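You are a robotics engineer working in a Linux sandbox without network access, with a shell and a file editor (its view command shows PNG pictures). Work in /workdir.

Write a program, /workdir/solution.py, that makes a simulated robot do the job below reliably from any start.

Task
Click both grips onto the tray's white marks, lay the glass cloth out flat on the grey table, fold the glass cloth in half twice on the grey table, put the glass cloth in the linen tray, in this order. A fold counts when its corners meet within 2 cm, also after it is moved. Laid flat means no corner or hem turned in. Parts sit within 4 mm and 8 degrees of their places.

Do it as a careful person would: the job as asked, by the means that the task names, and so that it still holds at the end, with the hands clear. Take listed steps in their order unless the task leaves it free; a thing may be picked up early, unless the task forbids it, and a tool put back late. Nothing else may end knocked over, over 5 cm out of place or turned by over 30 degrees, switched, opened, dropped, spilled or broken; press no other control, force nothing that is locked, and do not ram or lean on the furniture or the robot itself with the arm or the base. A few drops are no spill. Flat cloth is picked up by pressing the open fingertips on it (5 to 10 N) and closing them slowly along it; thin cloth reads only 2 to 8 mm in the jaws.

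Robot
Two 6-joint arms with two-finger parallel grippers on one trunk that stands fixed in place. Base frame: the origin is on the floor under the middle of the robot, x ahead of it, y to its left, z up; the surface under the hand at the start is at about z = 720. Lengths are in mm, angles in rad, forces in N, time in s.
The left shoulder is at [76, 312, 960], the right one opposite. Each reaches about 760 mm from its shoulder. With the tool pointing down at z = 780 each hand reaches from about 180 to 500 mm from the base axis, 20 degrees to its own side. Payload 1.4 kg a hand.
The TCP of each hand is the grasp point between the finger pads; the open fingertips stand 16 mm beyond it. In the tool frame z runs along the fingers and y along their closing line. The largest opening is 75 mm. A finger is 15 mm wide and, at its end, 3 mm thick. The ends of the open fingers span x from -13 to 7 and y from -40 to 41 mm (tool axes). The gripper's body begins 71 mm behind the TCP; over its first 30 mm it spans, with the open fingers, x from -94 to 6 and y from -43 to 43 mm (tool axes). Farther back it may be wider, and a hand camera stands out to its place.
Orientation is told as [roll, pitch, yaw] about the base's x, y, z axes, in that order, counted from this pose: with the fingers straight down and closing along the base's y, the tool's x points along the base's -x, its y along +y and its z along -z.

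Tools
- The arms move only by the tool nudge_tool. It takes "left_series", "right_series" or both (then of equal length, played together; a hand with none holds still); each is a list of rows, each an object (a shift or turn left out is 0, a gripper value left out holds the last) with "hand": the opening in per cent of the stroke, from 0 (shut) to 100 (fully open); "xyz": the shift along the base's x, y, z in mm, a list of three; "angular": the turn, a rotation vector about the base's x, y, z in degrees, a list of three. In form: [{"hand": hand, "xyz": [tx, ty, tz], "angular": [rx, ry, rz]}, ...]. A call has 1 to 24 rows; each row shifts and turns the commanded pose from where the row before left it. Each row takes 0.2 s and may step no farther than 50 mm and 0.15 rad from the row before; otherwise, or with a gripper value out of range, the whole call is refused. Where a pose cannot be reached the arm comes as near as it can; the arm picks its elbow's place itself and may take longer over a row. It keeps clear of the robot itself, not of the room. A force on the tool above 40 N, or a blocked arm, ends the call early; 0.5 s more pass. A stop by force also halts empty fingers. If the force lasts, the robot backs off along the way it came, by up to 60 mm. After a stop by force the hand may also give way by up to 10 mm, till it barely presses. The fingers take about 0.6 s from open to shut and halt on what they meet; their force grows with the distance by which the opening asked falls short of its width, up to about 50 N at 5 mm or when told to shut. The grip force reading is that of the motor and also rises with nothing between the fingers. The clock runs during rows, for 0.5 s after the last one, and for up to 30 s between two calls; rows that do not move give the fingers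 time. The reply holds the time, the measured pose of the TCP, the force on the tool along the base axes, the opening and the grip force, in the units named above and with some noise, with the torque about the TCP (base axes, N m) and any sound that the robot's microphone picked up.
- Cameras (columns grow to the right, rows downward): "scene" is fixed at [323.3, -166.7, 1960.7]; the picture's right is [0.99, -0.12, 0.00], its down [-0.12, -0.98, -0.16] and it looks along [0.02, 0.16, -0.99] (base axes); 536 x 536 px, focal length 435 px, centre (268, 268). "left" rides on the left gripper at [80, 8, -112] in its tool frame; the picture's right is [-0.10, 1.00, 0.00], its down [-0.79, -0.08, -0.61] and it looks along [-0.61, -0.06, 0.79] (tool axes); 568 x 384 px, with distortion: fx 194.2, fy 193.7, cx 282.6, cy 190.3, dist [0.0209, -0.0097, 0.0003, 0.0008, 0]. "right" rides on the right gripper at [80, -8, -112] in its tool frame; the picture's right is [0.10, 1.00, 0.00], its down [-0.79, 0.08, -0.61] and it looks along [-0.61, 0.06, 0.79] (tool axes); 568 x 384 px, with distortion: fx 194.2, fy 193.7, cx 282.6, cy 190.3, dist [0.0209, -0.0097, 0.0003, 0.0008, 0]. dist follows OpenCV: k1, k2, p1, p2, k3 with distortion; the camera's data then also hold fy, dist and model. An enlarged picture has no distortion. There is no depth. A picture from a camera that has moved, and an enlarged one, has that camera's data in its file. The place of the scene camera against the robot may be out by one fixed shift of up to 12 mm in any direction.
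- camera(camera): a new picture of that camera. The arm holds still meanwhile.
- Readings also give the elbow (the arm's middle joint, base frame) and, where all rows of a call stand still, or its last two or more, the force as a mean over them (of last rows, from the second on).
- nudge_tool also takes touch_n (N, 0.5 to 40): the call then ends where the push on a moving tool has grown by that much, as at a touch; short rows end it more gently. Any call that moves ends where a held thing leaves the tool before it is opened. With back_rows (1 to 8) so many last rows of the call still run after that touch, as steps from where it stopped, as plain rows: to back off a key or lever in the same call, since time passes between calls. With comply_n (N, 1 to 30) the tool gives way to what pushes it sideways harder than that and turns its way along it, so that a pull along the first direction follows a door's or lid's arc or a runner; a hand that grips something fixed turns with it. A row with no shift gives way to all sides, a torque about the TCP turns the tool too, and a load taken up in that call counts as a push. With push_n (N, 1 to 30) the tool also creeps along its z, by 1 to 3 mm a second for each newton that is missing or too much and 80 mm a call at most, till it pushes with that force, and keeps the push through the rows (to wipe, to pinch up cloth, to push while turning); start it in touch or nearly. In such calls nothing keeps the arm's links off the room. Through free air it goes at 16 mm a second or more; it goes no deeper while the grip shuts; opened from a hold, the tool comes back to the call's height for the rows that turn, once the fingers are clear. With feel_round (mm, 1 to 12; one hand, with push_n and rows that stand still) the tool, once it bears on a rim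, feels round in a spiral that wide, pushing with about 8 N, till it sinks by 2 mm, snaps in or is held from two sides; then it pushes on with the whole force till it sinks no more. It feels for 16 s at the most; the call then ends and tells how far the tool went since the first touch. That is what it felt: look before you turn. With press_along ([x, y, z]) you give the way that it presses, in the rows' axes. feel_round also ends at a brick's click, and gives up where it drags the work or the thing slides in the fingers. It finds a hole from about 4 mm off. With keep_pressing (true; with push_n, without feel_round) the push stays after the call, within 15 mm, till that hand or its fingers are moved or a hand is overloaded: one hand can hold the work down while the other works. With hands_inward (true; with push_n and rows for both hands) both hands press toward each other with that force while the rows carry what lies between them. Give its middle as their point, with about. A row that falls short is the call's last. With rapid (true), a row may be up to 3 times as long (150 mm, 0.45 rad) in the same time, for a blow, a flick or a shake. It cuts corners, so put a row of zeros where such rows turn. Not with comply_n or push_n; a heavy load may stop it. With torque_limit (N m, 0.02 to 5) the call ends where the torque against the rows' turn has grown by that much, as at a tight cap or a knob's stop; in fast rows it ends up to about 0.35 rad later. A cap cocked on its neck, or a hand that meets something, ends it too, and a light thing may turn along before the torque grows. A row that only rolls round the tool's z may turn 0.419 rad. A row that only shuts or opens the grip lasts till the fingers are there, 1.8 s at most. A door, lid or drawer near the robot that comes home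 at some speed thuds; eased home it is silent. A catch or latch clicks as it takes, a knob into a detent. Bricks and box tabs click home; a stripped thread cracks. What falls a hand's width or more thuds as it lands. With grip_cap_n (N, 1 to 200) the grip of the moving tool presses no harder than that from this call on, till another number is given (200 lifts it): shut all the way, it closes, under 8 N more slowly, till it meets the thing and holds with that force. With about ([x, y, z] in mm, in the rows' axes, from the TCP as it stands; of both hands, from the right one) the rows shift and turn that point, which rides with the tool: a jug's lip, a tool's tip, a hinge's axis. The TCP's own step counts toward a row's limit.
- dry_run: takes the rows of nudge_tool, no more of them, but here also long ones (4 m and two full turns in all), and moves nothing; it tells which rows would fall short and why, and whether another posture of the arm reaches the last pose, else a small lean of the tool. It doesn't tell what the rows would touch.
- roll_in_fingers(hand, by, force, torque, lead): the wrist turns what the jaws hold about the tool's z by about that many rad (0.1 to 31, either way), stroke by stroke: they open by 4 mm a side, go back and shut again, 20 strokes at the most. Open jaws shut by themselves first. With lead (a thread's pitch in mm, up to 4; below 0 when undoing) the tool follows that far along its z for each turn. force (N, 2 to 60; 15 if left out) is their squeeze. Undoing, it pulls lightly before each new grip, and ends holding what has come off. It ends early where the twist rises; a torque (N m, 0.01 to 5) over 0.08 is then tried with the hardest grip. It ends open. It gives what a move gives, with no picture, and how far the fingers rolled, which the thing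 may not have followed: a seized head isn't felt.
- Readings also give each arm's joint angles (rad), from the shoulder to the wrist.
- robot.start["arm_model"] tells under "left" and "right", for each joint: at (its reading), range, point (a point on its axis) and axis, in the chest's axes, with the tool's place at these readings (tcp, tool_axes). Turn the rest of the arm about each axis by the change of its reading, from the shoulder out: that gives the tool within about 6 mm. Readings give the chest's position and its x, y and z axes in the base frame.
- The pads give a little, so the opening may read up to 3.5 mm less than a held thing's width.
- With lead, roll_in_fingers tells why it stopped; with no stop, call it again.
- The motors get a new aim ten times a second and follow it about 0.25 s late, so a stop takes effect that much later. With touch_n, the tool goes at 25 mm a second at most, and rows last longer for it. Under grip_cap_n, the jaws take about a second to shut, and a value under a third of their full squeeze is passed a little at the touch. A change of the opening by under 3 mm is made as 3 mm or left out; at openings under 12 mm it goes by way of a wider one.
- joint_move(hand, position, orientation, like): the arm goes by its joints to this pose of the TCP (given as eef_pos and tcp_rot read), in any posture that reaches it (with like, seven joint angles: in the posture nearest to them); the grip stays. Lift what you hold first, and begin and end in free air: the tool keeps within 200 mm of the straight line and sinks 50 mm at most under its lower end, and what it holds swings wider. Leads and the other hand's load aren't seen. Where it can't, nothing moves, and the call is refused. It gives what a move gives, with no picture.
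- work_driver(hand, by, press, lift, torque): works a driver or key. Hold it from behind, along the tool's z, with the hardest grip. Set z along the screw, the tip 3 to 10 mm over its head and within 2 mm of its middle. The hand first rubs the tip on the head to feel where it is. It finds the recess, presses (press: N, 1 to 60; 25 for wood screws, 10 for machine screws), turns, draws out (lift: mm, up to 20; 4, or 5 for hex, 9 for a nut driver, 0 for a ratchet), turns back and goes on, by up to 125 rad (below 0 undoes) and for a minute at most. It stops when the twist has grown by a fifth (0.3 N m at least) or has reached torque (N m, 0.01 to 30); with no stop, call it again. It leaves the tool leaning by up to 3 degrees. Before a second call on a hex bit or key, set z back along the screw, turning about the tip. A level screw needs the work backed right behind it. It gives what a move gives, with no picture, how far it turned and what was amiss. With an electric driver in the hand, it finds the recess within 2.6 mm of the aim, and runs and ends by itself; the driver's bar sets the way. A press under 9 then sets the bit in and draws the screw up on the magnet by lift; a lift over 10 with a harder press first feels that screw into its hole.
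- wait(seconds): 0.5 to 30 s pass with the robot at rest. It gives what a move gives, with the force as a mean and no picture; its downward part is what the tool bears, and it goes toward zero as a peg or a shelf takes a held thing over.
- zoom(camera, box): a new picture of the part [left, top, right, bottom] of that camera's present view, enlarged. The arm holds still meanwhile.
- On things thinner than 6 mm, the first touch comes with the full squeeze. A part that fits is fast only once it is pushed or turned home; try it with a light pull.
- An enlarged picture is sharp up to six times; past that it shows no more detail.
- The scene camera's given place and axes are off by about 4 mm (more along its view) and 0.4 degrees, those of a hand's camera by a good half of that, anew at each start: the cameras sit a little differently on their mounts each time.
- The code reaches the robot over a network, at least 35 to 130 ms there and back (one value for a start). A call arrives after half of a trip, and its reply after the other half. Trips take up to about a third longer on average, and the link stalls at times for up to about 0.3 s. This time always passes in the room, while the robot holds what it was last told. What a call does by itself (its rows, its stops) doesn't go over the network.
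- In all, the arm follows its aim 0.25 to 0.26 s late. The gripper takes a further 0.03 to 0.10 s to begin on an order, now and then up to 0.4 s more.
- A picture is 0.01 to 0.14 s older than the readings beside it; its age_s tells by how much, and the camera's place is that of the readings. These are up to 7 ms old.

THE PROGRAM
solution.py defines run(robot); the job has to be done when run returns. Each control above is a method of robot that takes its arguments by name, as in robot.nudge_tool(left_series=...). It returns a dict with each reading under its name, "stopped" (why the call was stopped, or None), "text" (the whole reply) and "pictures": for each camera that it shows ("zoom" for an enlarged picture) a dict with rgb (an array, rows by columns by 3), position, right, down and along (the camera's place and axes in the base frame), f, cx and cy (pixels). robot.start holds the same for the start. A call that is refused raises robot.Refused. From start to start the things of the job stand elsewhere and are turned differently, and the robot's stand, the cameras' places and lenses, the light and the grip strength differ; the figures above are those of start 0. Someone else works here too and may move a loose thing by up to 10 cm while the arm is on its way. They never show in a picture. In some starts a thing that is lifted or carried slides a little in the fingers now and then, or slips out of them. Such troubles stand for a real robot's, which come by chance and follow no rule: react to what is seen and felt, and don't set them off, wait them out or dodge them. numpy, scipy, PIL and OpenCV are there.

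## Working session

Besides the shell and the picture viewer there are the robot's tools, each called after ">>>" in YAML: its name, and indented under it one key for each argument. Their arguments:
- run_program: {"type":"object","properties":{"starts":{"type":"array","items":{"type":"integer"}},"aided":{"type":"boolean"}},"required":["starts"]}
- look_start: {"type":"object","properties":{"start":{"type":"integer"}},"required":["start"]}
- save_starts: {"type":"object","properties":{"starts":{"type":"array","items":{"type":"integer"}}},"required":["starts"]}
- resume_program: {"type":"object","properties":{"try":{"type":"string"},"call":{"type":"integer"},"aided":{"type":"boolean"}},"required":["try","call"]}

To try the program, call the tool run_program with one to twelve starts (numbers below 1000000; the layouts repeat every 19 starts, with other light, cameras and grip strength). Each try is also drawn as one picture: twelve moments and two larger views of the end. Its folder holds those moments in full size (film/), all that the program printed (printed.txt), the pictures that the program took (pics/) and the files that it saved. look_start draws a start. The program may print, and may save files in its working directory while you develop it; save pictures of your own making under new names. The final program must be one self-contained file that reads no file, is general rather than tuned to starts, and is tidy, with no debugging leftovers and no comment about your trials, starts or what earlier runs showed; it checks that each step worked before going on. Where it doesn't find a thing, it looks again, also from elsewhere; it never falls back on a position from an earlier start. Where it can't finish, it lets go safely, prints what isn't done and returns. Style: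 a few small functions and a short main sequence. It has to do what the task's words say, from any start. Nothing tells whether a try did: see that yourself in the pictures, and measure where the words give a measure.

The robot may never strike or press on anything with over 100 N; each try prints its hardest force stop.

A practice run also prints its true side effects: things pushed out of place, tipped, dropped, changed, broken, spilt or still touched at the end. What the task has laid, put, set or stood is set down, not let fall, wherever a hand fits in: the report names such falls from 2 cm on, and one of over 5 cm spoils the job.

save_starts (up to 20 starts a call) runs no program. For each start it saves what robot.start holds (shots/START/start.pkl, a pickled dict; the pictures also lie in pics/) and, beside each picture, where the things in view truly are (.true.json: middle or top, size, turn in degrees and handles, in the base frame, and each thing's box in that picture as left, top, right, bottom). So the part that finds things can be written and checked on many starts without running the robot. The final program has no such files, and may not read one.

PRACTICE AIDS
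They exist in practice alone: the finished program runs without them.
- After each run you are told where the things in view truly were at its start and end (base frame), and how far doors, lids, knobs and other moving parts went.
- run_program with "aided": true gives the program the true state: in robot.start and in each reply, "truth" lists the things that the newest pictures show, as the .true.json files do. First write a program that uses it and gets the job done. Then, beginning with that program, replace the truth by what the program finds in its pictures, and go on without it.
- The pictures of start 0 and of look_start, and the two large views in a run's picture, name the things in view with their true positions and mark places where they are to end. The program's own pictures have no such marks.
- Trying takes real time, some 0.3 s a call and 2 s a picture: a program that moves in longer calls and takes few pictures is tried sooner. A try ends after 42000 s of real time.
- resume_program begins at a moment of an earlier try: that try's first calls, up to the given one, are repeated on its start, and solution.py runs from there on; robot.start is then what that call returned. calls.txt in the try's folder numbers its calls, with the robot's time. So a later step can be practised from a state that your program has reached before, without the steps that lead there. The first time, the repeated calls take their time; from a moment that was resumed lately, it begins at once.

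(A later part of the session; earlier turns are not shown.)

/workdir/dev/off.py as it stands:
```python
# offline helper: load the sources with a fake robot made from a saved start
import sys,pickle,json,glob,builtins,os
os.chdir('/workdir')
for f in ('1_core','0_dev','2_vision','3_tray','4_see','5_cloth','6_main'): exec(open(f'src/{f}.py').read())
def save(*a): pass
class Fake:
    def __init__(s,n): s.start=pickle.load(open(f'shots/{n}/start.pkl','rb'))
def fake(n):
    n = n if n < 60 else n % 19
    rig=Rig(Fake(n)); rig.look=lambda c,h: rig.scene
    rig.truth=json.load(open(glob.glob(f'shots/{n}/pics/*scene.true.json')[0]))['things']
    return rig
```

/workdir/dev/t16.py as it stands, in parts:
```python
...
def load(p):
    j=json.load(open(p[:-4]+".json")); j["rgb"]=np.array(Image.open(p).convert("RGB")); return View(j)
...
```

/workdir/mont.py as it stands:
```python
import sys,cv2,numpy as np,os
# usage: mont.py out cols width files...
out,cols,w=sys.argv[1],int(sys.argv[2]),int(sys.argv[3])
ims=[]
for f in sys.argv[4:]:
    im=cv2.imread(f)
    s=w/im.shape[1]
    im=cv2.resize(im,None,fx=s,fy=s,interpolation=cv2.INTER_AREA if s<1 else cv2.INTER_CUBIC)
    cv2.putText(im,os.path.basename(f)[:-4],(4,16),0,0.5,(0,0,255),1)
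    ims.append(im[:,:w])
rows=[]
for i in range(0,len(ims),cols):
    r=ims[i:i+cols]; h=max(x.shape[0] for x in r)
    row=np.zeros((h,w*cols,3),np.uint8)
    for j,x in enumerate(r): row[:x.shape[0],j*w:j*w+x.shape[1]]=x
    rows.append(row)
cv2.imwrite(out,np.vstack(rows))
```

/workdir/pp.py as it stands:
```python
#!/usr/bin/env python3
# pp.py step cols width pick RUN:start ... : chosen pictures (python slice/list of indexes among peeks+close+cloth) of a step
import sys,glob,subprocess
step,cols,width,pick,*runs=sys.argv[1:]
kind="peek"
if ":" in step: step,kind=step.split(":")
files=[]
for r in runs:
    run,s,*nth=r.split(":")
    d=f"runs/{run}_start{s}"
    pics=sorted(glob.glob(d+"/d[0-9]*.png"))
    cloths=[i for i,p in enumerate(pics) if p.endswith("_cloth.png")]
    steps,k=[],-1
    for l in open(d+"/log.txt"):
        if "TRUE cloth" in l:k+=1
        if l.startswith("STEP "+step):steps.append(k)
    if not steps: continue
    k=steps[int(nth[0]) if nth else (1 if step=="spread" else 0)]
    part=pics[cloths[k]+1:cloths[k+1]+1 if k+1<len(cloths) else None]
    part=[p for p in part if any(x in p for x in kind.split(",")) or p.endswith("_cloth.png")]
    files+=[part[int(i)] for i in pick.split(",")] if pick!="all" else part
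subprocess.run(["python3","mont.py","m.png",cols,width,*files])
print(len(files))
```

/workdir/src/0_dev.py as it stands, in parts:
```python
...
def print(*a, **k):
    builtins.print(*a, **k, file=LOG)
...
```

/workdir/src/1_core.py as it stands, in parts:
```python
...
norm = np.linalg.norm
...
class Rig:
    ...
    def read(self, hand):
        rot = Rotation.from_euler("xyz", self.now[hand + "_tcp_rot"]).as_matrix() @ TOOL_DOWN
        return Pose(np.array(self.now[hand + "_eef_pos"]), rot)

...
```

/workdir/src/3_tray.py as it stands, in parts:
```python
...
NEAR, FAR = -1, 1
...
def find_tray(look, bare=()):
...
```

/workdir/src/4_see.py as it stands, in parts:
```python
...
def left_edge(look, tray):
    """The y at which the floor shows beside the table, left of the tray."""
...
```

View /workdir/m.png

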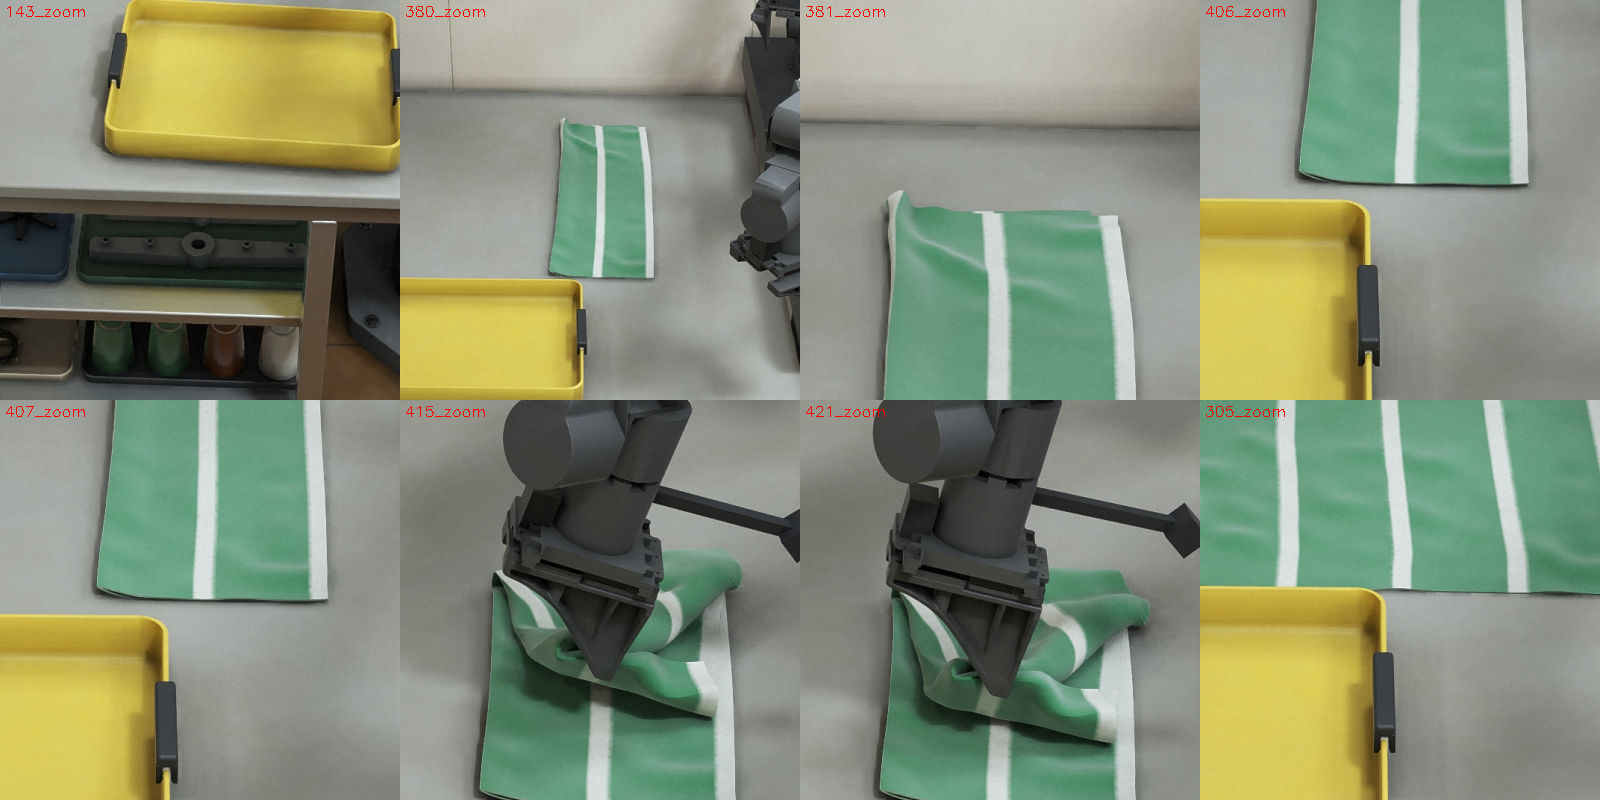

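```bash
cd /workdir && cat > /tmp/a.py <<'EOF'
exec(open('/workdir/dev/off.py').read())
import glob
for n in range(19):
    out=[]
    for k in (n,n+19,n+38):
        try: rig=fake(k)
        except Exception as e: continue
        t=find_tray(rig.look,(NEAR,FAR)); tt=[x for x in rig.truth if x['name']=='linen tray' and 'centre' in x][0]
        tb=[x for x in rig.truth if x['name']=='grey table'][0]
        try: e=left_edge(rig.look,t)
        except Trouble: e=0
        out.append(f"{rig.scene.centre.astype(int)} f{rig.scene.focal[0]:.0f} err {e-(tb['top'][1]+485)-(t.centre[1]-tt['centre'][1]):.1f}")
    builtins.print(n,out)
EOF
python3 /tmp/a.py; cat runs/171_start89/pics/380_zoom.json | tr -d '\n ' | cut -c1-400; echo; for r in runs/171_start*; do python3 -c "
import json,glob,sys
d=json.load(open(sorted(glob.glob('$r/pics/003_zoom.json'))[0])); print('$r',[int(x) for x in d['position']], [round(x,2) for x in d['along']])"; done
```

```text
   tray [443.  255.4] -0.25 [([442.0, 261.0, 740.0], 0.0)]
   tray [452.4 255.1] -0.98 [([442.0, 261.0, 740.0], 0.0)]
   tray [440.4 257.6] -0.5 [([442.0, 261.0, 740.0], 0.0)]
0 ['[ 323 -166 1960] f435 err -4.2', '[ 253 -227 1934] f438 err -5.9', '[ 808  235 1945] f424 err 0.6']
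   tray [429.9 250. ] -1.44 [([440.0, 248.0, 740.0], -1.0)]
   tray [439.5 242.4] -1.37 [([440.0, 248.0, 740.0], -1.0)]
1 ['[ 205 -120 1961] f418 err -3.3', '[ 518   94 1984] f461 err -2.2']
   tray [407.6 292.6] 9.69 [([405.0, 291.0, 740.0], 10.0)]
   tray [416.6 285.2] 9.81 [([405.0, 291.0, 740.0], 10.0)]
   tray [400.8 283.3] 10.02 [([405.0, 291.0, 740.0], 10.0)]
2 ['[ 656  262 1973] f374 err 2.0', '[ 182  -33 1981] f411 err -2.0', '[ 759  336 1928] f372 err 0.1']
   tray [457.4 295.3] -3.29 [([454.0, 299.0, 740.0], -3.0)]
   tray [453.3 290.9] -3.34 [([454.0, 299.0, 740.0], -3.0)]
   tray [456. 317.] -3.0 [([454.0, 299.0, 740.0], -3.0)]
3 ['[ 581  318 1973] f438 err 0.8', '[ 412   23 2015] f382 err -2.2', '[ 261  -16 1991] f394 err -0.8']
   tray [383.3 263.5] 0.74 [([390.0, 259.0, 740.0], 1.0)]
   tray [396.5 259.2] 0.88 [([390.0, 259.0, 740.0], 1.0)]
   tray [390.4 272.2] 0.33 [([390.0, 259.0, 740.0], 1.0)]
4 ['[  68 -150 1950] f496 err -1.4', '[ 742  249 1921] f414 err -1.3', '[ 808   13 1968] f506 err -1.7']
   tray [444.  251.3] -9.5 [([447.0, 250.0, 740.0], -9.0)]
   tray [442.8 241.7] -9.68 [([447.0, 250.0, 740.0], -9.0)]
   tray [443.  231.9] -9.49 [([447.0, 250.0, 740.0], -9.0)]
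5 ['[ 813   67 1961] f440 err 0.4', '[ 234 -259 1921] f445 err -4.8', '[ 587  -17 2006] f497 err -3.6']
   tray [393.9 368.3] -0.92 [([392.0, 369.0, 740.0], -1.0)]
   tray [396.5 378.4] -0.66 [([392.0, 369.0, 740.0], -1.0)]
   tray [390.2 373.8] -0.61 [([392.0, 369.0, 740.0], -1.0)]
6 ['[ 501  393 1963] f472 err -0.8', '[ 677  408 1937] f400 err 0.4', '[ 262  -47 1969] f356 err -5.5']
   tray [387.6 330.5] -1.82 [([392.0, 319.0, 740.0], -1.0)]
   tray [384.6 305.5] -1.07 [([392.0, 319.0, 740.0], -1.0)]
   tray [400.2 327.4] -1.22 [([392.0, 319.0, 740.0], -1.0)]
7 ['[ 212 -291 1944] f476 err -3.7', '[ 686   82 1966] f437 err -3.0', '[ 467  -62 1985] f381 err -4.1']
   tray [440.3 256.6] 2.66 [([446.0, 254.0, 740.0], 3.0)]
   tray [443. 259.] 2.75 [([446.0, 254.0, 740.0], 3.0)]
   tray [436.3 260.9] 3.45 [([446.0, 254.0, 740.0], 3.0)]
8 ['[ 579  302 1954] f425 err -0.9', '[ 500  100 2013] f376 err 1.2', '[ 732   37 1999] f450 err 0.7']
   tray [498.7 220.3] -2.04 [([505.0, 218.0, 740.0], -2.0)]
   tray [512.  205.5] -2.15 [([505.0, 218.0, 740.0], -2.0)]
   tray [503.3 208.4] -1.88 [([505.0, 218.0, 740.0], -2.0)]
9 ['[ 637  141 1962] f382 err 0.1', '[ 458 -128 1971] f391 err -4.0', '[ 510   67 1988] f453 err 0.3']
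   tray [406.5 356. ] -2.69 [([401.0, 353.0, 740.0], -2.0)]
   tray [409.6 351.6] -2.85 [([401.0, 353.0, 740.0], -2.0)]
   tray [397.5 351.6] -2.42 [([401.0, 353.0, 740.0], -2.0)]
10 ['[ 337  -46 2010] f388 err -2.5', '[ 707  358 1948] f400 err 1.3', '[ 659  208 1992] f418 err -0.3']
   tray [397.4 300. ] 3.91 [([392.0, 298.0, 740.0], 4.0)]
   tray [398.5 289.6] 3.77 [([392.0, 298.0, 740.0], 4.0)]
   tray [397.6 301.7] 3.87 [([392.0, 298.0, 740.0], 4.0)]
11 ['[ 504  312 1955] f440 err 0.0', '[ 781  245 1948] f411 err 1.9', '[ 640  174 1987] f421 err 2.0']
   tray [501.8 278.3] -5.51 [([499.0, 259.0, 740.0], -5.0)]
   tray [503.6 256. ] -5.72 [([499.0, 259.0, 740.0], -5.0)]
   tray [502.2 249.1] -4.88 [([499.0, 259.0, 740.0], -5.0)]
12 ['[ 836  283 1926] f364 err 2.4', '[ 292  -71 1975] f421 err -1.8', '[ 553   57 2005] f465 err 0.1']
   tray [398.1 359.6] -3.92 [([394.0, 358.0, 740.0], -4.0)]
   tray [406.2 360.8] -4.3 [([394.0, 358.0, 740.0], -4.0)]
   tray [401.3 352.3] -3.61 [([394.0, 358.0, 740.0], -4.0)]
13 ['[ 506  133 2015] f424 err -1.8', '[ 526  365 1971] f434 err -2.2', '[ 519  272 1995] f421 err -0.5']
   tray [447.2 239.3] 6.07 [([449.0, 234.0, 740.0], 6.0)]
   tray [436.9 230. ] 6.01 [([449.0, 234.0, 740.0], 6.0)]
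   tray [452.5 217.4] 6.15 [([449.0, 234.0, 740.0], 6.0)]
14 ['[ 690  198 1969] f401 err 0.3', '[ 179  -79 1958] f427 err -3.7', '[ 179 -123 1954] f420 err -4.6']
   tray [436.7 256.2] 1.58 [([442.0, 255.0, 740.0], 1.0)]
   tray [445.4 238.3] 1.77 [([442.0, 255.0, 740.0], 1.0)]
   tray [464.5 261.7] 1.41 [([442.0, 255.0, 740.0], 1.0)]
15 ['[ 317 -168 1983] f396 err -1.7', '[ 421  -92 2003] f469 err -1.5', '[ 439 -170 1997] f461 err -2.8']
   tray [396.  350.9] -4.43 [([400.0, 364.0, 740.0], -4.0)]
   tray [385.3 376.1] -4.2 [([400.0, 364.0, 740.0], -4.0)]
   tray [403.2 362.8] -3.99 [([400.0, 364.0, 740.0], -4.0)]
16 ['[ 377   -5 1985] f423 err -4.4', '[ 702  331 1956] f421 err 0.9', '[ 454  142 2016] f460 err -0.9']
   tray [414.1 364.6] -1.42 [([397.0, 372.0, 740.0], -1.0)]
   tray [403.4 382. ] -1.14 [([397.0, 372.0, 740.0], -1.0)]
   tray [406.4 379.4] -1.12 [([397.0, 372.0, 740.0], -1.0)]
17 ['[ 381  103 2015] f452 err -2.3', '[ 715  386 1937] f363 err -0.0', '[ 777  285 1946] f410 err -0.0']
   tray [436.7 276.2] 0.24 [([442.0, 273.0, 740.0], 0.0)]
   tray [441.7 289.2] 1.22 [([442.0, 273.0, 740.0], 0.0)]
   tray [446.2 272.4] 0.18 [([442.0, 273.0, 740.0], 0.0)]
18 ['[ 433   24 2001] f393 err -1.8', '[ 290  225 1937] f434 err -2.0', '[ 875  182 1906] f422 err -2.8']
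{"position":[441.7,1672.6,1817.0],"right":[-0.999,-0.0444,0.0],"down":[-0.0247,0.556,-0.8308],"along":[0.0369,-0.83,-0.5566],"f":1553.8,"cx":208.9,"cy":295.4,"age_s":0.107}

runs/171_start100 [430, -84, 2004] [0.01, 0.07, -1.0]
runs/171_start101 [102, -216, 1928] [0.14, 0.22, -0.97]
runs/171_start102 [204, -134, 1974] [0.06, 0.19, -0.98]
runs/171_start88 [537, 259, 1968] [-0.01, -0.24, -0.97]
runs/171_start89 [441, 1672, 1817] [0.04, -0.83, -0.56]
runs/171_start92 [260, -159, 1982] [-0.02, 0.19, -0.98]
runs/171_start94 [327, -173, 1981] [-0.03, 0.16, -0.99]
runs/171_start95 [490, 281, 1950] [-0.01, -0.26, -0.97]
runs/171_start96 [815, 58, 1977] [-0.23, -0.06, -0.97]
runs/171_start97 [431, 178, 1984] [-0.01, -0.15, -0.99]
runs/171_start98 [375, -83, 1981] [-0.0, 0.05, -1.0]
runs/171_start99 [630, 132, 1996] [-0.19, -0.07, -0.98]
```

>>> save_starts:
  starts: [300,301,302,303,304,305,306,307,308,309,310,311,312,313,314,315,316,317,318,319]

```text
shots/300: start.pkl, pics/000_scene.true.json, pics/000_right.true.json, pics/000_left.true.json
shots/301: start.pkl, pics/000_scene.true.json, pics/000_right.true.json, pics/000_left.true.json
shots/302: start.pkl, pics/000_scene.true.json, pics/000_right.true.json, pics/000_left.true.json
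shots/303: start.pkl, pics/000_scene.true.json, pics/000_right.true.json, pics/000_left.true.json
shots/304: start.pkl, pics/000_scene.true.json, pics/000_right.true.json, pics/000_left.true.json
shots/305: start.pkl, pics/000_scene.true.json, pics/000_right.true.json, pics/000_left.true.json
shots/306: start.pkl, pics/000_scene.true.json, pics/000_right.true.json, pics/000_left.true.json
shots/307: start.pkl, pics/000_scene.true.json, pics/000_right.true.json, pics/000_left.true.json
shots/308: start.pkl, pics/000_scene.true.json, pics/000_right.true.json, pics/000_left.true.json
shots/309: start.pkl, pics/000_scene.true.json, pics/000_right.true.json, pics/000_left.true.json
shots/310: start.pkl, pics/000_scene.true.json, pics/000_right.true.json, pics/000_left.true.json
shots/311: start.pkl, pics/000_scene.true.json, pics/000_right.true.json, pics/000_left.true.json
shots/312: start.pkl, pics/000_scene.true.json, pics/000_right.true.json, pics/000_left.true.json
shots/313: start.pkl, pics/000_scene.true.json, pics/000_right.true.json, pics/000_left.true.json
shots/314: start.pkl, pics/000_scene.true.json, pics/000_right.true.json, pics/000_left.true.json
shots/315: start.pkl, pics/000_scene.true.json, pics/000_right.true.json, pics/000_left.true.json
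shots/316: start.pkl, pics/000_scene.true.json, pics/000_right.true.json, pics/000_left.true.json
shots/317: start.pkl, pics/000_scene.true.json, pics/000_right.true.json, pics/000_left.true.json
shots/318: start.pkl, pics/000_scene.true.json, pics/000_right.true.json, pics/000_left.true.json
shots/319: start.pkl, pics/000_scene.true.json, pics/000_right.true.json, pics/000_left.true.json
```

>>> save_starts:
  starts: [320,321,322,323,324,325,326,327,328,329,330,331,332,333,334,335,336,337,338,339]

```text
shots/320: start.pkl, pics/000_scene.true.json, pics/000_right.true.json, pics/000_left.true.json
shots/321: start.pkl, pics/000_scene.true.json, pics/000_right.true.json, pics/000_left.true.json
shots/322: start.pkl, pics/000_scene.true.json, pics/000_right.true.json, pics/000_left.true.json
shots/323: start.pkl, pics/000_scene.true.json, pics/000_right.true.json, pics/000_left.true.json
shots/324: start.pkl, pics/000_scene.true.json, pics/000_right.true.json, pics/000_left.true.json
shots/325: start.pkl, pics/000_scene.true.json, pics/000_right.true.json, pics/000_left.true.json
shots/326: start.pkl, pics/000_scene.true.json, pics/000_right.true.json, pics/000_left.true.json
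shots/327: start.pkl, pics/000_scene.true.json, pics/000_right.true.json, pics/000_left.true.json
shots/328: start.pkl, pics/000_scene.true.json, pics/000_right.true.json, pics/000_left.true.json
shots/329: start.pkl, pics/000_scene.true.json, pics/000_right.true.json, pics/000_left.true.json
shots/330: start.pkl, pics/000_scene.true.json, pics/000_right.true.json, pics/000_left.true.json
shots/331: start.pkl, pics/000_scene.true.json, pics/000_right.true.json, pics/000_left.true.json
shots/332: start.pkl, pics/000_scene.true.json, pics/000_right.true.json, pics/000_left.true.json
shots/333: start.pkl, pics/000_scene.true.json, pics/000_right.true.json, pics/000_left.true.json
shots/334: start.pkl, pics/000_scene.true.json, pics/000_right.true.json, pics/000_left.true.json
shots/335: start.pkl, pics/000_scene.true.json, pics/000_right.true.json, pics/000_left.true.json
shots/336: start.pkl, pics/000_scene.true.json, pics/000_right.true.json, pics/000_left.true.json
shots/337: start.pkl, pics/000_scene.true.json, pics/000_right.true.json, pics/000_left.true.json
shots/338: start.pkl, pics/000_scene.true.json, pics/000_right.true.json, pics/000_left.true.json
shots/339: start.pkl, pics/000_scene.true.json, pics/000_right.true.json, pics/000_left.true.json
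```

>>> save_starts:
  starts: [340,341,342,343,344,345,346,347,348,349,350,351,352,353,354,355,356,357,358,359]

```text
shots/340: start.pkl, pics/000_scene.true.json, pics/000_right.true.json, pics/000_left.true.json
shots/341: start.pkl, pics/000_scene.true.json, pics/000_right.true.json, pics/000_left.true.json
shots/342: start.pkl, pics/000_scene.true.json, pics/000_right.true.json, pics/000_left.true.json
shots/343: start.pkl, pics/000_scene.true.json, pics/000_right.true.json, pics/000_left.true.json
shots/344: start.pkl, pics/000_scene.true.json, pics/000_right.true.json, pics/000_left.true.json
shots/345: start.pkl, pics/000_scene.true.json, pics/000_right.true.json, pics/000_left.true.json
shots/346: start.pkl, pics/000_scene.true.json, pics/000_right.true.json, pics/000_left.true.json
shots/347: start.pkl, pics/000_scene.true.json, pics/000_right.true.json, pics/000_left.true.json
shots/348: start.pkl, pics/000_scene.true.json, pics/000_right.true.json, pics/000_left.true.json
shots/349: start.pkl, pics/000_scene.true.json, pics/000_right.true.json, pics/000_left.true.json
shots/350: start.pkl, pics/000_scene.true.json, pics/000_right.true.json, pics/000_left.true.json
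shots/351: start.pkl, pics/000_scene.true.json, pics/000_right.true.json, pics/000_left.true.json
shots/352: start.pkl, pics/000_scene.true.json, pics/000_right.true.json, pics/000_left.true.json
shots/353: start.pkl, pics/000_scene.true.json, pics/000_right.true.json, pics/000_left.true.json
shots/354: start.pkl, pics/000_scene.true.json, pics/000_right.true.json, pics/000_left.true.json
shots/355: start.pkl, pics/000_scene.true.json, pics/000_right.true.json, pics/000_left.true.json
shots/356: start.pkl, pics/000_scene.true.json, pics/000_right.true.json, pics/000_left.true.json
shots/357: start.pkl, pics/000_scene.true.json, pics/000_right.true.json, pics/000_left.true.json
shots/358: start.pkl, pics/000_scene.true.json, pics/000_right.true.json, pics/000_left.true.json
shots/359: start.pkl, pics/000_scene.true.json, pics/000_right.true.json, pics/000_left.true.json
```

>>> save_starts:
  starts: [360,361,362,363,364,365,366,367,368,369,370,371,372,373,374,375,376,377,378,379]

```text
shots/360: start.pkl, pics/000_scene.true.json, pics/000_right.true.json, pics/000_left.true.json
shots/361: start.pkl, pics/000_scene.true.json, pics/000_right.true.json, pics/000_left.true.json
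shots/362: start.pkl, pics/000_scene.true.json, pics/000_right.true.json, pics/000_left.true.json
shots/363: start.pkl, pics/000_scene.true.json, pics/000_right.true.json, pics/000_left.true.json
shots/364: start.pkl, pics/000_scene.true.json, pics/000_right.true.json, pics/000_left.true.json
shots/365: start.pkl, pics/000_scene.true.json, pics/000_right.true.json, pics/000_left.true.json
shots/366: start.pkl, pics/000_scene.true.json, pics/000_right.true.json, pics/000_left.true.json
shots/367: start.pkl, pics/000_scene.true.json, pics/000_right.true.json, pics/000_left.true.json
shots/368: start.pkl, pics/000_scene.true.json, pics/000_right.true.json, pics/000_left.true.json
shots/369: start.pkl, pics/000_scene.true.json, pics/000_right.true.json, pics/000_left.true.json
shots/370: start.pkl, pics/000_scene.true.json, pics/000_right.true.json, pics/000_left.true.json
shots/371: start.pkl, pics/000_scene.true.json, pics/000_right.true.json, pics/000_left.true.json
shots/372: start.pkl, pics/000_scene.true.json, pics/000_right.true.json, pics/000_left.true.json
shots/373: start.pkl, pics/000_scene.true.json, pics/000_right.true.json, pics/000_left.true.json
shots/374: start.pkl, pics/000_scene.true.json, pics/000_right.true.json, pics/000_left.true.json
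shots/375: start.pkl, pics/000_scene.true.json, pics/000_right.true.json, pics/000_left.true.json
shots/376: start.pkl, pics/000_scene.true.json, pics/000_right.true.json, pics/000_left.true.json
shots/377: start.pkl, pics/000_scene.true.json, pics/000_right.true.json, pics/000_left.true.json
shots/378: start.pkl, pics/000_scene.true.json, pics/000_right.true.json, pics/000_left.true.json
shots/379: start.pkl, pics/000_scene.true.json, pics/000_right.true.json, pics/000_left.true.json
```

>>> save_starts:
  starts: [380,381,382,383,384,385,386,387,388,389,390,391,392,393,394,395,396,397,398,89]

```text
shots/380: start.pkl, pics/000_scene.true.json, pics/000_right.true.json, pics/000_left.true.json
shots/381: start.pkl, pics/000_scene.true.json, pics/000_right.true.json, pics/000_left.true.json
shots/382: start.pkl, pics/000_scene.true.json, pics/000_right.true.json, pics/000_left.true.json
shots/383: start.pkl, pics/000_scene.true.json, pics/000_right.true.json, pics/000_left.true.json
shots/384: start.pkl, pics/000_scene.true.json, pics/000_right.true.json, pics/000_left.true.json
shots/385: start.pkl, pics/000_scene.true.json, pics/000_right.true.json, pics/000_left.true.json
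shots/386: start.pkl, pics/000_scene.true.json, pics/000_right.true.json, pics/000_left.true.json
shots/387: start.pkl, pics/000_scene.true.json, pics/000_right.true.json, pics/000_left.true.json
shots/388: start.pkl, pics/000_scene.true.json, pics/000_right.true.json, pics/000_left.true.json
shots/389: start.pkl, pics/000_scene.true.json, pics/000_right.true.json, pics/000_left.true.json
shots/390: start.pkl, pics/000_scene.true.json, pics/000_right.true.json, pics/000_left.true.json
shots/391: start.pkl, pics/000_scene.true.json, pics/000_right.true.json, pics/000_left.true.json
shots/392: start.pkl, pics/000_scene.true.json, pics/000_right.true.json, pics/000_left.true.json
shots/393: start.pkl, pics/000_scene.true.json, pics/000_right.true.json, pics/000_left.true.json
shots/394: start.pkl, pics/000_scene.true.json, pics/000_right.true.json, pics/000_left.true.json
shots/395: start.pkl, pics/000_scene.true.json, pics/000_right.true.json, pics/000_left.true.json
shots/396: start.pkl, pics/000_scene.true.json, pics/000_right.true.json, pics/000_left.true.json
shots/397: start.pkl, pics/000_scene.true.json, pics/000_right.true.json, pics/000_left.true.json
shots/398: start.pkl, pics/000_scene.true.json, pics/000_right.true.json, pics/000_left.true.json
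shots/89: start.pkl, pics/000_scene.true.json, pics/000_right.true.json, pics/000_left.true.json
```

```bash
cd /workdir && sed -i 's/n = n if n < 60 else n % 19/n = n if os.path.exists(f"shots\/{n}") else n % 19/' dev/off.py && cat > /tmp/a.py <<'EOF'
exec(open('/workdir/dev/off.py').read())
def print(*a,**k): pass
E=[]
for n in list(range(300,399))+[89]:
        rig=fake(n); o=[]
        tt=[x for x in rig.truth if x['name']=='linen tray' and 'centre' in x][0]
        tb=[x for x in rig.truth if x['name']=='grey table'][0]
        try:
            t=find_tray(rig.look,(NEAR,FAR)); e=left_edge(rig.look,t)-(tb['top'][1]+485)-(t.centre[1]-tt['centre'][1])
        except Trouble as x: e=99
        if rig.scene.axes[2,2]>-0.9 or abs(e+1.5)>5: builtins.print(n,n%19,rig.scene.centre.astype(int),rig.scene.axes[:,2].round(2).tolist(),round(e,1))
        E.append((rig.scene.centre[1]-(tb['top'][1]+485),e))
E=np.array(E); k=(np.abs(E[:,1])<9)&(E[:,0]<200); builtins.print(np.polyfit(E[k,0],E[k,1],1).tolist(), E[k,1].std())
EOF
python3 /tmp/a.py
```

```text
349 7 [ 215 -236 1972] [0.05, 0.21, -0.98] -7.2
379 18 [ 463 -290 1973] [-0.01, 0.18, -0.98] -7.5
89 13 [ 441 1672 1817] [0.04, -0.83, -0.56] 16.1
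[0.00925150022476992, 2.0274976420656134] 2.2369868699438507
```

```bash
cd /workdir && cat dev/t12.py; cat > dev/t14.py <<'EOF'
# corners relative to c1 (bottom), in the packet's axes (len: + = short of the bottom end, lat: + = toward the crease), after each step
import sys,re,glob,numpy as np
for run in sys.argv[1:]:
  for d in sorted(glob.glob(f'/workdir/runs/{run}_start*'),key=lambda d:int(d.split('start')[1])):
    step=None; out=[]; c=None
    for l in open(d+'/log.txt'):
        if l.startswith('STEP'): step=l.split()[1]
        if l.startswith('RESUMED'): step='res'
        if 'TRUE cloth' in l: c=np.array(eval(l[l.index('[['):l.index(']]')+2]),float)
        if l.startswith('   box') and step not in (None,'spread','fold1') and c is not None:
            line=float(l.split(']')[2].split()[0])
            if step=='stow' and abs(line)>60: line=-abs(line) if line<0 else line-180
            a=np.radians(line); u=np.array([np.sin(a),-np.cos(a),0]); v=np.array([np.cos(a),np.sin(a),0])
            r=c[[0,3,2]]-c[1]
            D=max(np.linalg.norm(c[i]-c[j]) for i in range(4) for j in range(4))
            out.append(f"{step[:5]:5s} L"+"".join(f"{x:4.0f}" for x in r@u)+" T"+"".join(f"{x:4.0f}" for x in r@v)+f" z{r[2,2]:3.0f} D{D:3.0f}")
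    print(d.split('/')[-1]); print("    "+"\n    ".join(out))
EOF
python3 dev/t14.py 171
```

```text
# t12.py step RUN [starts]: compact peeks of a step
import sys,glob,re,numpy as np
step,run,*starts=sys.argv[1:]
for d in sorted(glob.glob(f"runs/{run}_start*"), key=lambda d:int(d.split("start")[1])):
    if starts and d.split("start")[1] not in starts: continue
    on=False;o=[];last=""
    for l in open(d+"/log.txt"):
        if l.startswith("STEP"):
            on=l.split()[1]==step
            if on:o.append("before"+last)
        f=lambda v:str(v.tolist()).replace(" ","")
        if "TRUE cloth" in l:
            c=np.array(eval(l[l.index("[["):l.index("]]")+2])); last=f(c[0]-c[3])+f(c[1]-c[2]) if step!="fold1" else f(c[0]-c[1])+f(c[3]-c[2])
            if on:o.append("after"+last); on=False
        if on and "   peek" in l:
            v=[np.array(x.split(),int) for x in re.findall(r'\[([-\d ]+)\]',l)]
            o.append(l.split()[1]+(f(v[1])+f(v[2]) if step!="fold1" else f(v[3])+f(v[4])))
    print(d.split("start")[1]," ".join(o))
171_start88
    fold2 L  -3   1   7 T -11  -8  -2 z  7 D 15
    uncur L  -3   0   1 T -11  -8  -2 z  6 D 11
    slide L  -4  -2  -0 T -12  -9  -2 z  9 D 13
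    stow  L  -1   4   8 T -10 -11  -8 z  5 D 12
171_start89
    fold2 L  -5 -30 165 T  -5   4  37 z  3 D198
171_start92
    fold2 L  -4  -3   4 T  -8  -7   1 z 12 D 16
    uncur L  -5  -4   0 T  -8  -7   1 z  6 D 11
    slide L  -5  -4  -2 T  -8  -7   0 z  7 D 11
    stow  L   1   4   8 T  -8  -9   1 z  7 D 12
171_start94
    fold2 L  -4  60  67 T -10  -6   3 z  9 D 73
    unrol L  -5   5  11 T -10  -7   0 z 17 D 25
    uncur L  -7   1   1 T -10  -6   0 z  6 D 14
    slide L  -6   1  -0 T -10  -7  -1 z  9 D 14
    stow  L  -2   9  10 T  -9  -8  -5 z  8 D 15
171_start95
    fold2 L  -5   2   7 T  -7 -14  -8 z  7 D 14
    uncur L  -5  -0   2 T  -7 -15  -9 z  4 D 15
    slide L  -5  -0  -0 T  -7 -16  -9 z  7 D 16
    stow  L   0   5   8 T  -9 -22 -19 z  4 D 22
171_start96
    fold2 L  -1  -6   1 T -13 -11  -3 z  9 D 14
    uncur L  -4  -9  -7 T -13 -12  -4 z  4 D 15
    slide L  -4  -8  -7 T -14 -12  -5 z  5 D 15
    stow  L  -1  -1   4 T -15 -16 -13 z  4 D 16
171_start97
    fold2 L   5  56  72 T -11  -5  -1 z 25 D 76
    unrol L   6  10  18 T -10 -10  -3 z  8 D 20
    uncur L   7   8  14 T  -8 -10   0 z 10 D 17
    slide L   4   6  13 T -10 -11  -2 z 13 D 18
    stow  L   4  11  22 T  -9 -16 -10 z  7 D 25
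171_start98
    fold2 L  -4   8  13 T  -9 -12  -4 z 12 D 20
    uncur L  -7   7   7 T  -8 -12  -6 z  9 D 16
    slide L  -7   5   5 T  -7 -12  -6 z 15 D 17
    stow  L  -1  15  16 T  -8 -19 -14 z  4 D 24
171_start99
    fold2 L  -1   0   3 T  -9  -6   2 z  6 D 13
    uncur L  -2  -1   1 T  -8  -5   2 z  5 D 11
    slide L  -3  -2  -1 T  -9  -6   2 z  8 D 14
    stow  L   1   7  11 T  -9  -8  -3 z  5 D 12
171_start100
    fold2 L  -4  -2   3 T  -6  -2   6 z 20 D 23
    uncur L  -5  -6  -4 T  -7  -1   4 z  6 D 12
    slide L  -4  -6  -7 T  -6  -1   4 z  7 D 14
    stow  L  -2  -1   3 T  -5  -3   1 z 11 D 12
171_start101
    fold2 L  -5 -12  -6 T  -8  -5   3 z 13 D 16
    uncur L  -4 -12  -9 T  -7  -5   0 z  5 D 13
    slide L  -4 -12 -11 T  -8  -6   0 z  5 D 14
    stow  L  -1  -4  -2 T  -8  -9  -5 z  5 D 10
171_start102
    fold2 L   2   4  12 T -16 -14  -8 z  7 D 16
    uncur L   1   3  11 T -15 -12  -7 z  7 D 15
    slide L   1   2   9 T -15 -13  -8 z 11 D 16
    stow  L   3   9  16 T -15 -15 -12 z  6 D 21
```

```bash
cd /workdir; cat > dev/t15.py <<'EOF'
import sys,re,glob,numpy as np
R={'left':[],'right':[]}
for run in sys.argv[1:]:
  for d in sorted(glob.glob(f'/workdir/runs/{run}_start*'),key=lambda d:int(d.split('start')[1])):
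    step=None; lop={}
    for l in open(d+'/log.txt'):
        if l.startswith('STEP'): step=l.split()[1]
        if step!='fold1': continue
        if 'peek pinched' in l: w=float(l.split('[')[1].split(']')[0])
        if '   shut' in l: sh=float(l.split('([')[1].split(',')[0])
        if '   felt' in l: fe=float(l.split('array([')[1].split(',')[0])
        if 'lopsided' in l: p=l.split(); lop[p[1]]=(float(p[2]),float(p[3]),w,sh,fe)
        if 'TRUE cloth' in l and len(lop)==2:
            c=np.array(eval(l[l.index('[['):l.index(']]')+2]),float)
            R['left'].append((d[14:],*lop['left'],*(c[0]-c[1])[:2])); R['right'].append((d[14:],*lop['right'],*(c[3]-c[2])[:2])); step=None
for h,r in R.items():
    print(h)
    for x in sorted(r,key=lambda x:x[1]+x[2]): print(f"  {x[0]:14s} lop {x[1]+x[2]-14:5.1f} span {x[1]-x[2]:5.0f} w {x[3]} shut {x[4]:4.1f} felt {x[5]:4.1f} -> {x[6]:4.0f} {x[7]:4.0f}")
EOF
python3 dev/t15.py 164 165 171
```

```text
left
  164_start73    lop  -5.3 span   113 w 2.4 shut  0.2 felt -0.4 ->   -5    2
  165_start91    lop  -3.9 span   116 w 2.2 shut -0.4 felt -0.5 ->   -8    5
  165_start86    lop  -3.8 span   115 w 2.4 shut -0.7 felt  0.0 ->   -8    3
  171_start89    lop  -3.6 span   114 w 2.4 shut -1.1 felt -1.0 ->   -5    5
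  165_start84    lop  -3.0 span   117 w 2.4 shut -0.4 felt -1.8 ->   -7    6
  171_start92    lop  -3.0 span   117 w 2.6 shut  0.5 felt -0.8 ->   -9    4
  164_start80    lop  -2.7 span   120 w 2.0 shut  0.6 felt  0.4 ->  -22    2
  165_start93    lop  -2.7 span   116 w 2.7 shut  0.1 felt -1.2 ->   -6    1
  164_start65    lop  -2.4 span   120 w 2.1 shut  2.7 felt -0.2 ->  -17    4
  164_start71    lop  -1.8 span   117 w 2.2 shut  1.5 felt  0.5 ->   -9    4
  165_start89    lop  -1.7 span   115 w 2.4 shut  0.2 felt -1.3 ->   -5   -2
  165_start85    lop  -1.5 span   118 w 2.2 shut  0.2 felt -2.5 ->   -7    5
  165_start90    lop  -1.3 span   118 w 2.1 shut  1.4 felt -1.3 ->  -12    5
  164_start81    lop  -1.2 span   117 w 2.2 shut  0.5 felt -1.6 ->   -8    8
  171_start95    lop  -1.0 span   115 w 2.2 shut  0.6 felt -0.1 ->   -8    4
  164_start63    lop  -0.8 span   118 w 2.2 shut  1.0 felt  0.3 ->   -9    3
  164_start79    lop  -0.8 span   117 w 2.7 shut  0.7 felt -1.7 ->   -7   -2
  165_start83    lop  -0.7 span   120 w 2.3 shut  0.6 felt -0.4 ->  -11    5
  171_start101   lop  -0.7 span   118 w 2.2 shut  1.7 felt -0.3 ->   -8    4
  164_start78    lop  -0.3 span   118 w 2.3 shut  2.0 felt  0.0 ->   -6    0
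  165_start82    lop   0.3 span   119 w 2.3 shut  1.5 felt -0.1 ->  -12    3
  171_start96    lop   0.3 span   118 w 2.1 shut  1.5 felt  0.1 ->  -13    3
  171_start97    lop   0.5 span   116 w 2.5 shut  0.8 felt -0.8 ->  -11    1
  164_start76    lop   0.7 span   118 w 2.3 shut  0.0 felt  0.1 ->  -12    6
  171_start94    lop   0.7 span   116 w 2.1 shut  0.8 felt -1.1 ->  -10    6
  171_start102   lop   0.7 span   119 w 2.2 shut -1.7 felt  0.9 ->  -15   -1
  171_start88    lop   1.0 span   117 w 2.1 shut  0.2 felt -1.8 ->  -11    4
  164_start61    lop   1.2 span   117 w 2.2 shut  1.5 felt -0.7 ->   -8    1
  165_start87    lop   1.2 span   116 w 2.9 shut  1.6 felt -0.4 ->   -7    2
  171_start100   lop   1.2 span   117 w 2.1 shut  0.8 felt -1.1 ->   -6    4
  164_start64    lop   1.5 span   118 w 2.1 shut  1.7 felt -2.2 ->   -7   -2
  171_start98    lop   1.5 span   118 w 2.2 shut  1.6 felt  0.0 ->   -9    4
  171_start99    lop   3.0 span   121 w 2.0 shut  2.6 felt  0.4 ->   -9    0
  164_start70    lop   3.5 span   116 w 2.0 shut -0.4 felt -0.6 ->   -6    4
right
  171_start89    lop  -6.3 span   101 w 2.8 shut  2.3 felt -1.3 ->  -19    8
  164_start61    lop  -5.5 span   112 w 2.2 shut -1.9 felt -0.7 ->  -10    3
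  164_start80    lop  -4.7 span   117 w 2.0 shut -0.4 felt -1.1 ->  -11    1
  164_start79    lop  -4.5 span   116 w 2.4 shut  2.7 felt  0.5 ->   -9    3
  164_start63    lop  -3.3 span   114 w 2.2 shut -1.1 felt -1.7 ->   -6    2
  171_start92    lop  -3.0 span   116 w 2.2 shut  0.3 felt -0.6 ->   -8    2
  171_start101   lop  -2.0 span   117 w 2.2 shut  0.6 felt -0.2 ->   -9    4
  171_start99    lop  -1.7 span   113 w 2.0 shut -1.4 felt -0.3 ->   -9    4
  164_start65    lop  -1.2 span   118 w 2.1 shut  0.5 felt -0.0 ->  -10    4
  164_start71    lop  -1.0 span   116 w 2.2 shut  1.4 felt  0.2 ->  -14    4
  165_start83    lop  -1.0 span   117 w 2.3 shut  0.5 felt -1.9 ->   -8    3
  171_start88    lop  -0.8 span   116 w 2.1 shut  1.3 felt -1.1 ->   -8    2
  171_start95    lop  -0.8 span   115 w 2.9 shut -0.5 felt -1.0 ->   -9    4
  171_start98    lop  -0.5 span   116 w 2.6 shut  0.2 felt -2.2 ->  -10    5
  165_start85    lop  -0.4 span   114 w 2.2 shut  0.9 felt  0.3 ->   -8    5
  164_start78    lop  -0.2 span   116 w 2.3 shut  1.8 felt  0.9 ->   -9    5
  164_start73    lop   0.0 span   115 w 2.0 shut  0.2 felt  0.2 ->  -10    4
  165_start89    lop   0.0 span   114 w 2.0 shut  1.9 felt  0.8 ->   -6   -1
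  164_start64    lop   0.5 span   114 w 2.1 shut  2.3 felt  2.1 ->   -8    4
  165_start82    lop   0.5 span   116 w 2.3 shut  0.2 felt -1.0 ->   -6    2
  171_start100   lop   0.6 span   115 w 2.9 shut  1.1 felt -0.4 ->   -8    6
  165_start91    lop   0.7 span   117 w 2.2 shut  1.5 felt -0.2 ->   -7    5
  171_start96    lop   0.8 span   113 w 2.2 shut  2.9 felt -1.9 ->   -9    4
  165_start87    lop   1.2 span   115 w 2.2 shut  2.3 felt  0.8 ->   -8    5
  171_start97    lop   1.2 span   115 w 2.2 shut  2.7 felt -0.1 ->   -5    2
  164_start81    lop   1.5 span   116 w 2.2 shut  3.1 felt  0.6 ->  -10    6
  165_start90    lop   1.8 span   115 w 2.7 shut  1.8 felt -0.0 ->   -7    8
  165_start86    lop   2.5 span   118 w 2.6 shut  0.9 felt  0.3 ->   -9    3
  164_start70    lop   3.0 span   115 w 2.0 shut  0.8 felt -1.0 ->  -10    9
  165_start93    lop   3.0 span   112 w 2.0 shut  3.6 felt -0.7 ->   -9    5
  165_start84    lop   3.3 span   118 w 2.8 shut  3.1 felt  0.3 ->   -9    9
  171_start94    lop   4.3 span   120 w 2.5 shut  1.4 felt  0.7 ->   -7    4
  164_start76    lop   4.8 span   118 w 2.3 shut  1.8 felt  0.7 ->  -11    5
  171_start102   lop   6.6 span   117 w 2.2 shut  0.9 felt  0.4 ->  -10    0
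```

```bash
cd /workdir && ./pp.py fold2:cloth 6 300 all 171:88 171:92 171:94 171:95 171:96 171:97 171:98 171:99 171:100 171:101 171:102; for s in 88 92 94 95 96 97 98 99 100 101 102; do echo -n $s; grep "top stripe" runs/171_start$s/log.txt | tail -1; done; cp m.png m1.png; ./pp.py fold2:peek 4 450 -1 171:88 171:92 171:94 171:95 171:96 171:97 171:98 171:99 171:100 171:101 171:102
```

```text
11
88      top stripe [-14.  -14.  -14.3 -14.  -13.3 -12. ] hand 3.0
92      top stripe [-17.  -15.  -14.  -12.3 -11.5 -12. ] hand -7.8
94      top stripe [-19.  -18.2 -17.8 -17.  -15.8 -14.8] hand -2.8
95      top stripe [-14.5 -14.  -14.2 -13.5 -13.5 -14. ] hand -11.0
96      top stripe [-13.  -12.8 -13.5 -14.  -13.5 -12. ] hand 0.8
97      top stripe [-19.2 -16.5 -16.5 -15.5 -14.5 -14.2] hand 1.2
98      top stripe [-14.2 -13.8 -13.  -11.  -10.8 -11.2] hand -10.8
99      top stripe [-12.8 -13.  -13.  -13.  -13.  -12.5] hand 4.0
100      top stripe [-16.2 -15.5 -15.  -14.2 -13.5 -12.7] hand 3.0
101      top stripe [-16.5 -16.2 -15.8 -15.5 -14.5 -13.3] hand -14.3
102      top stripe [-13.3 -13.  -13.  -12.8 -12.8 -12.3] hand -6.5
11
```

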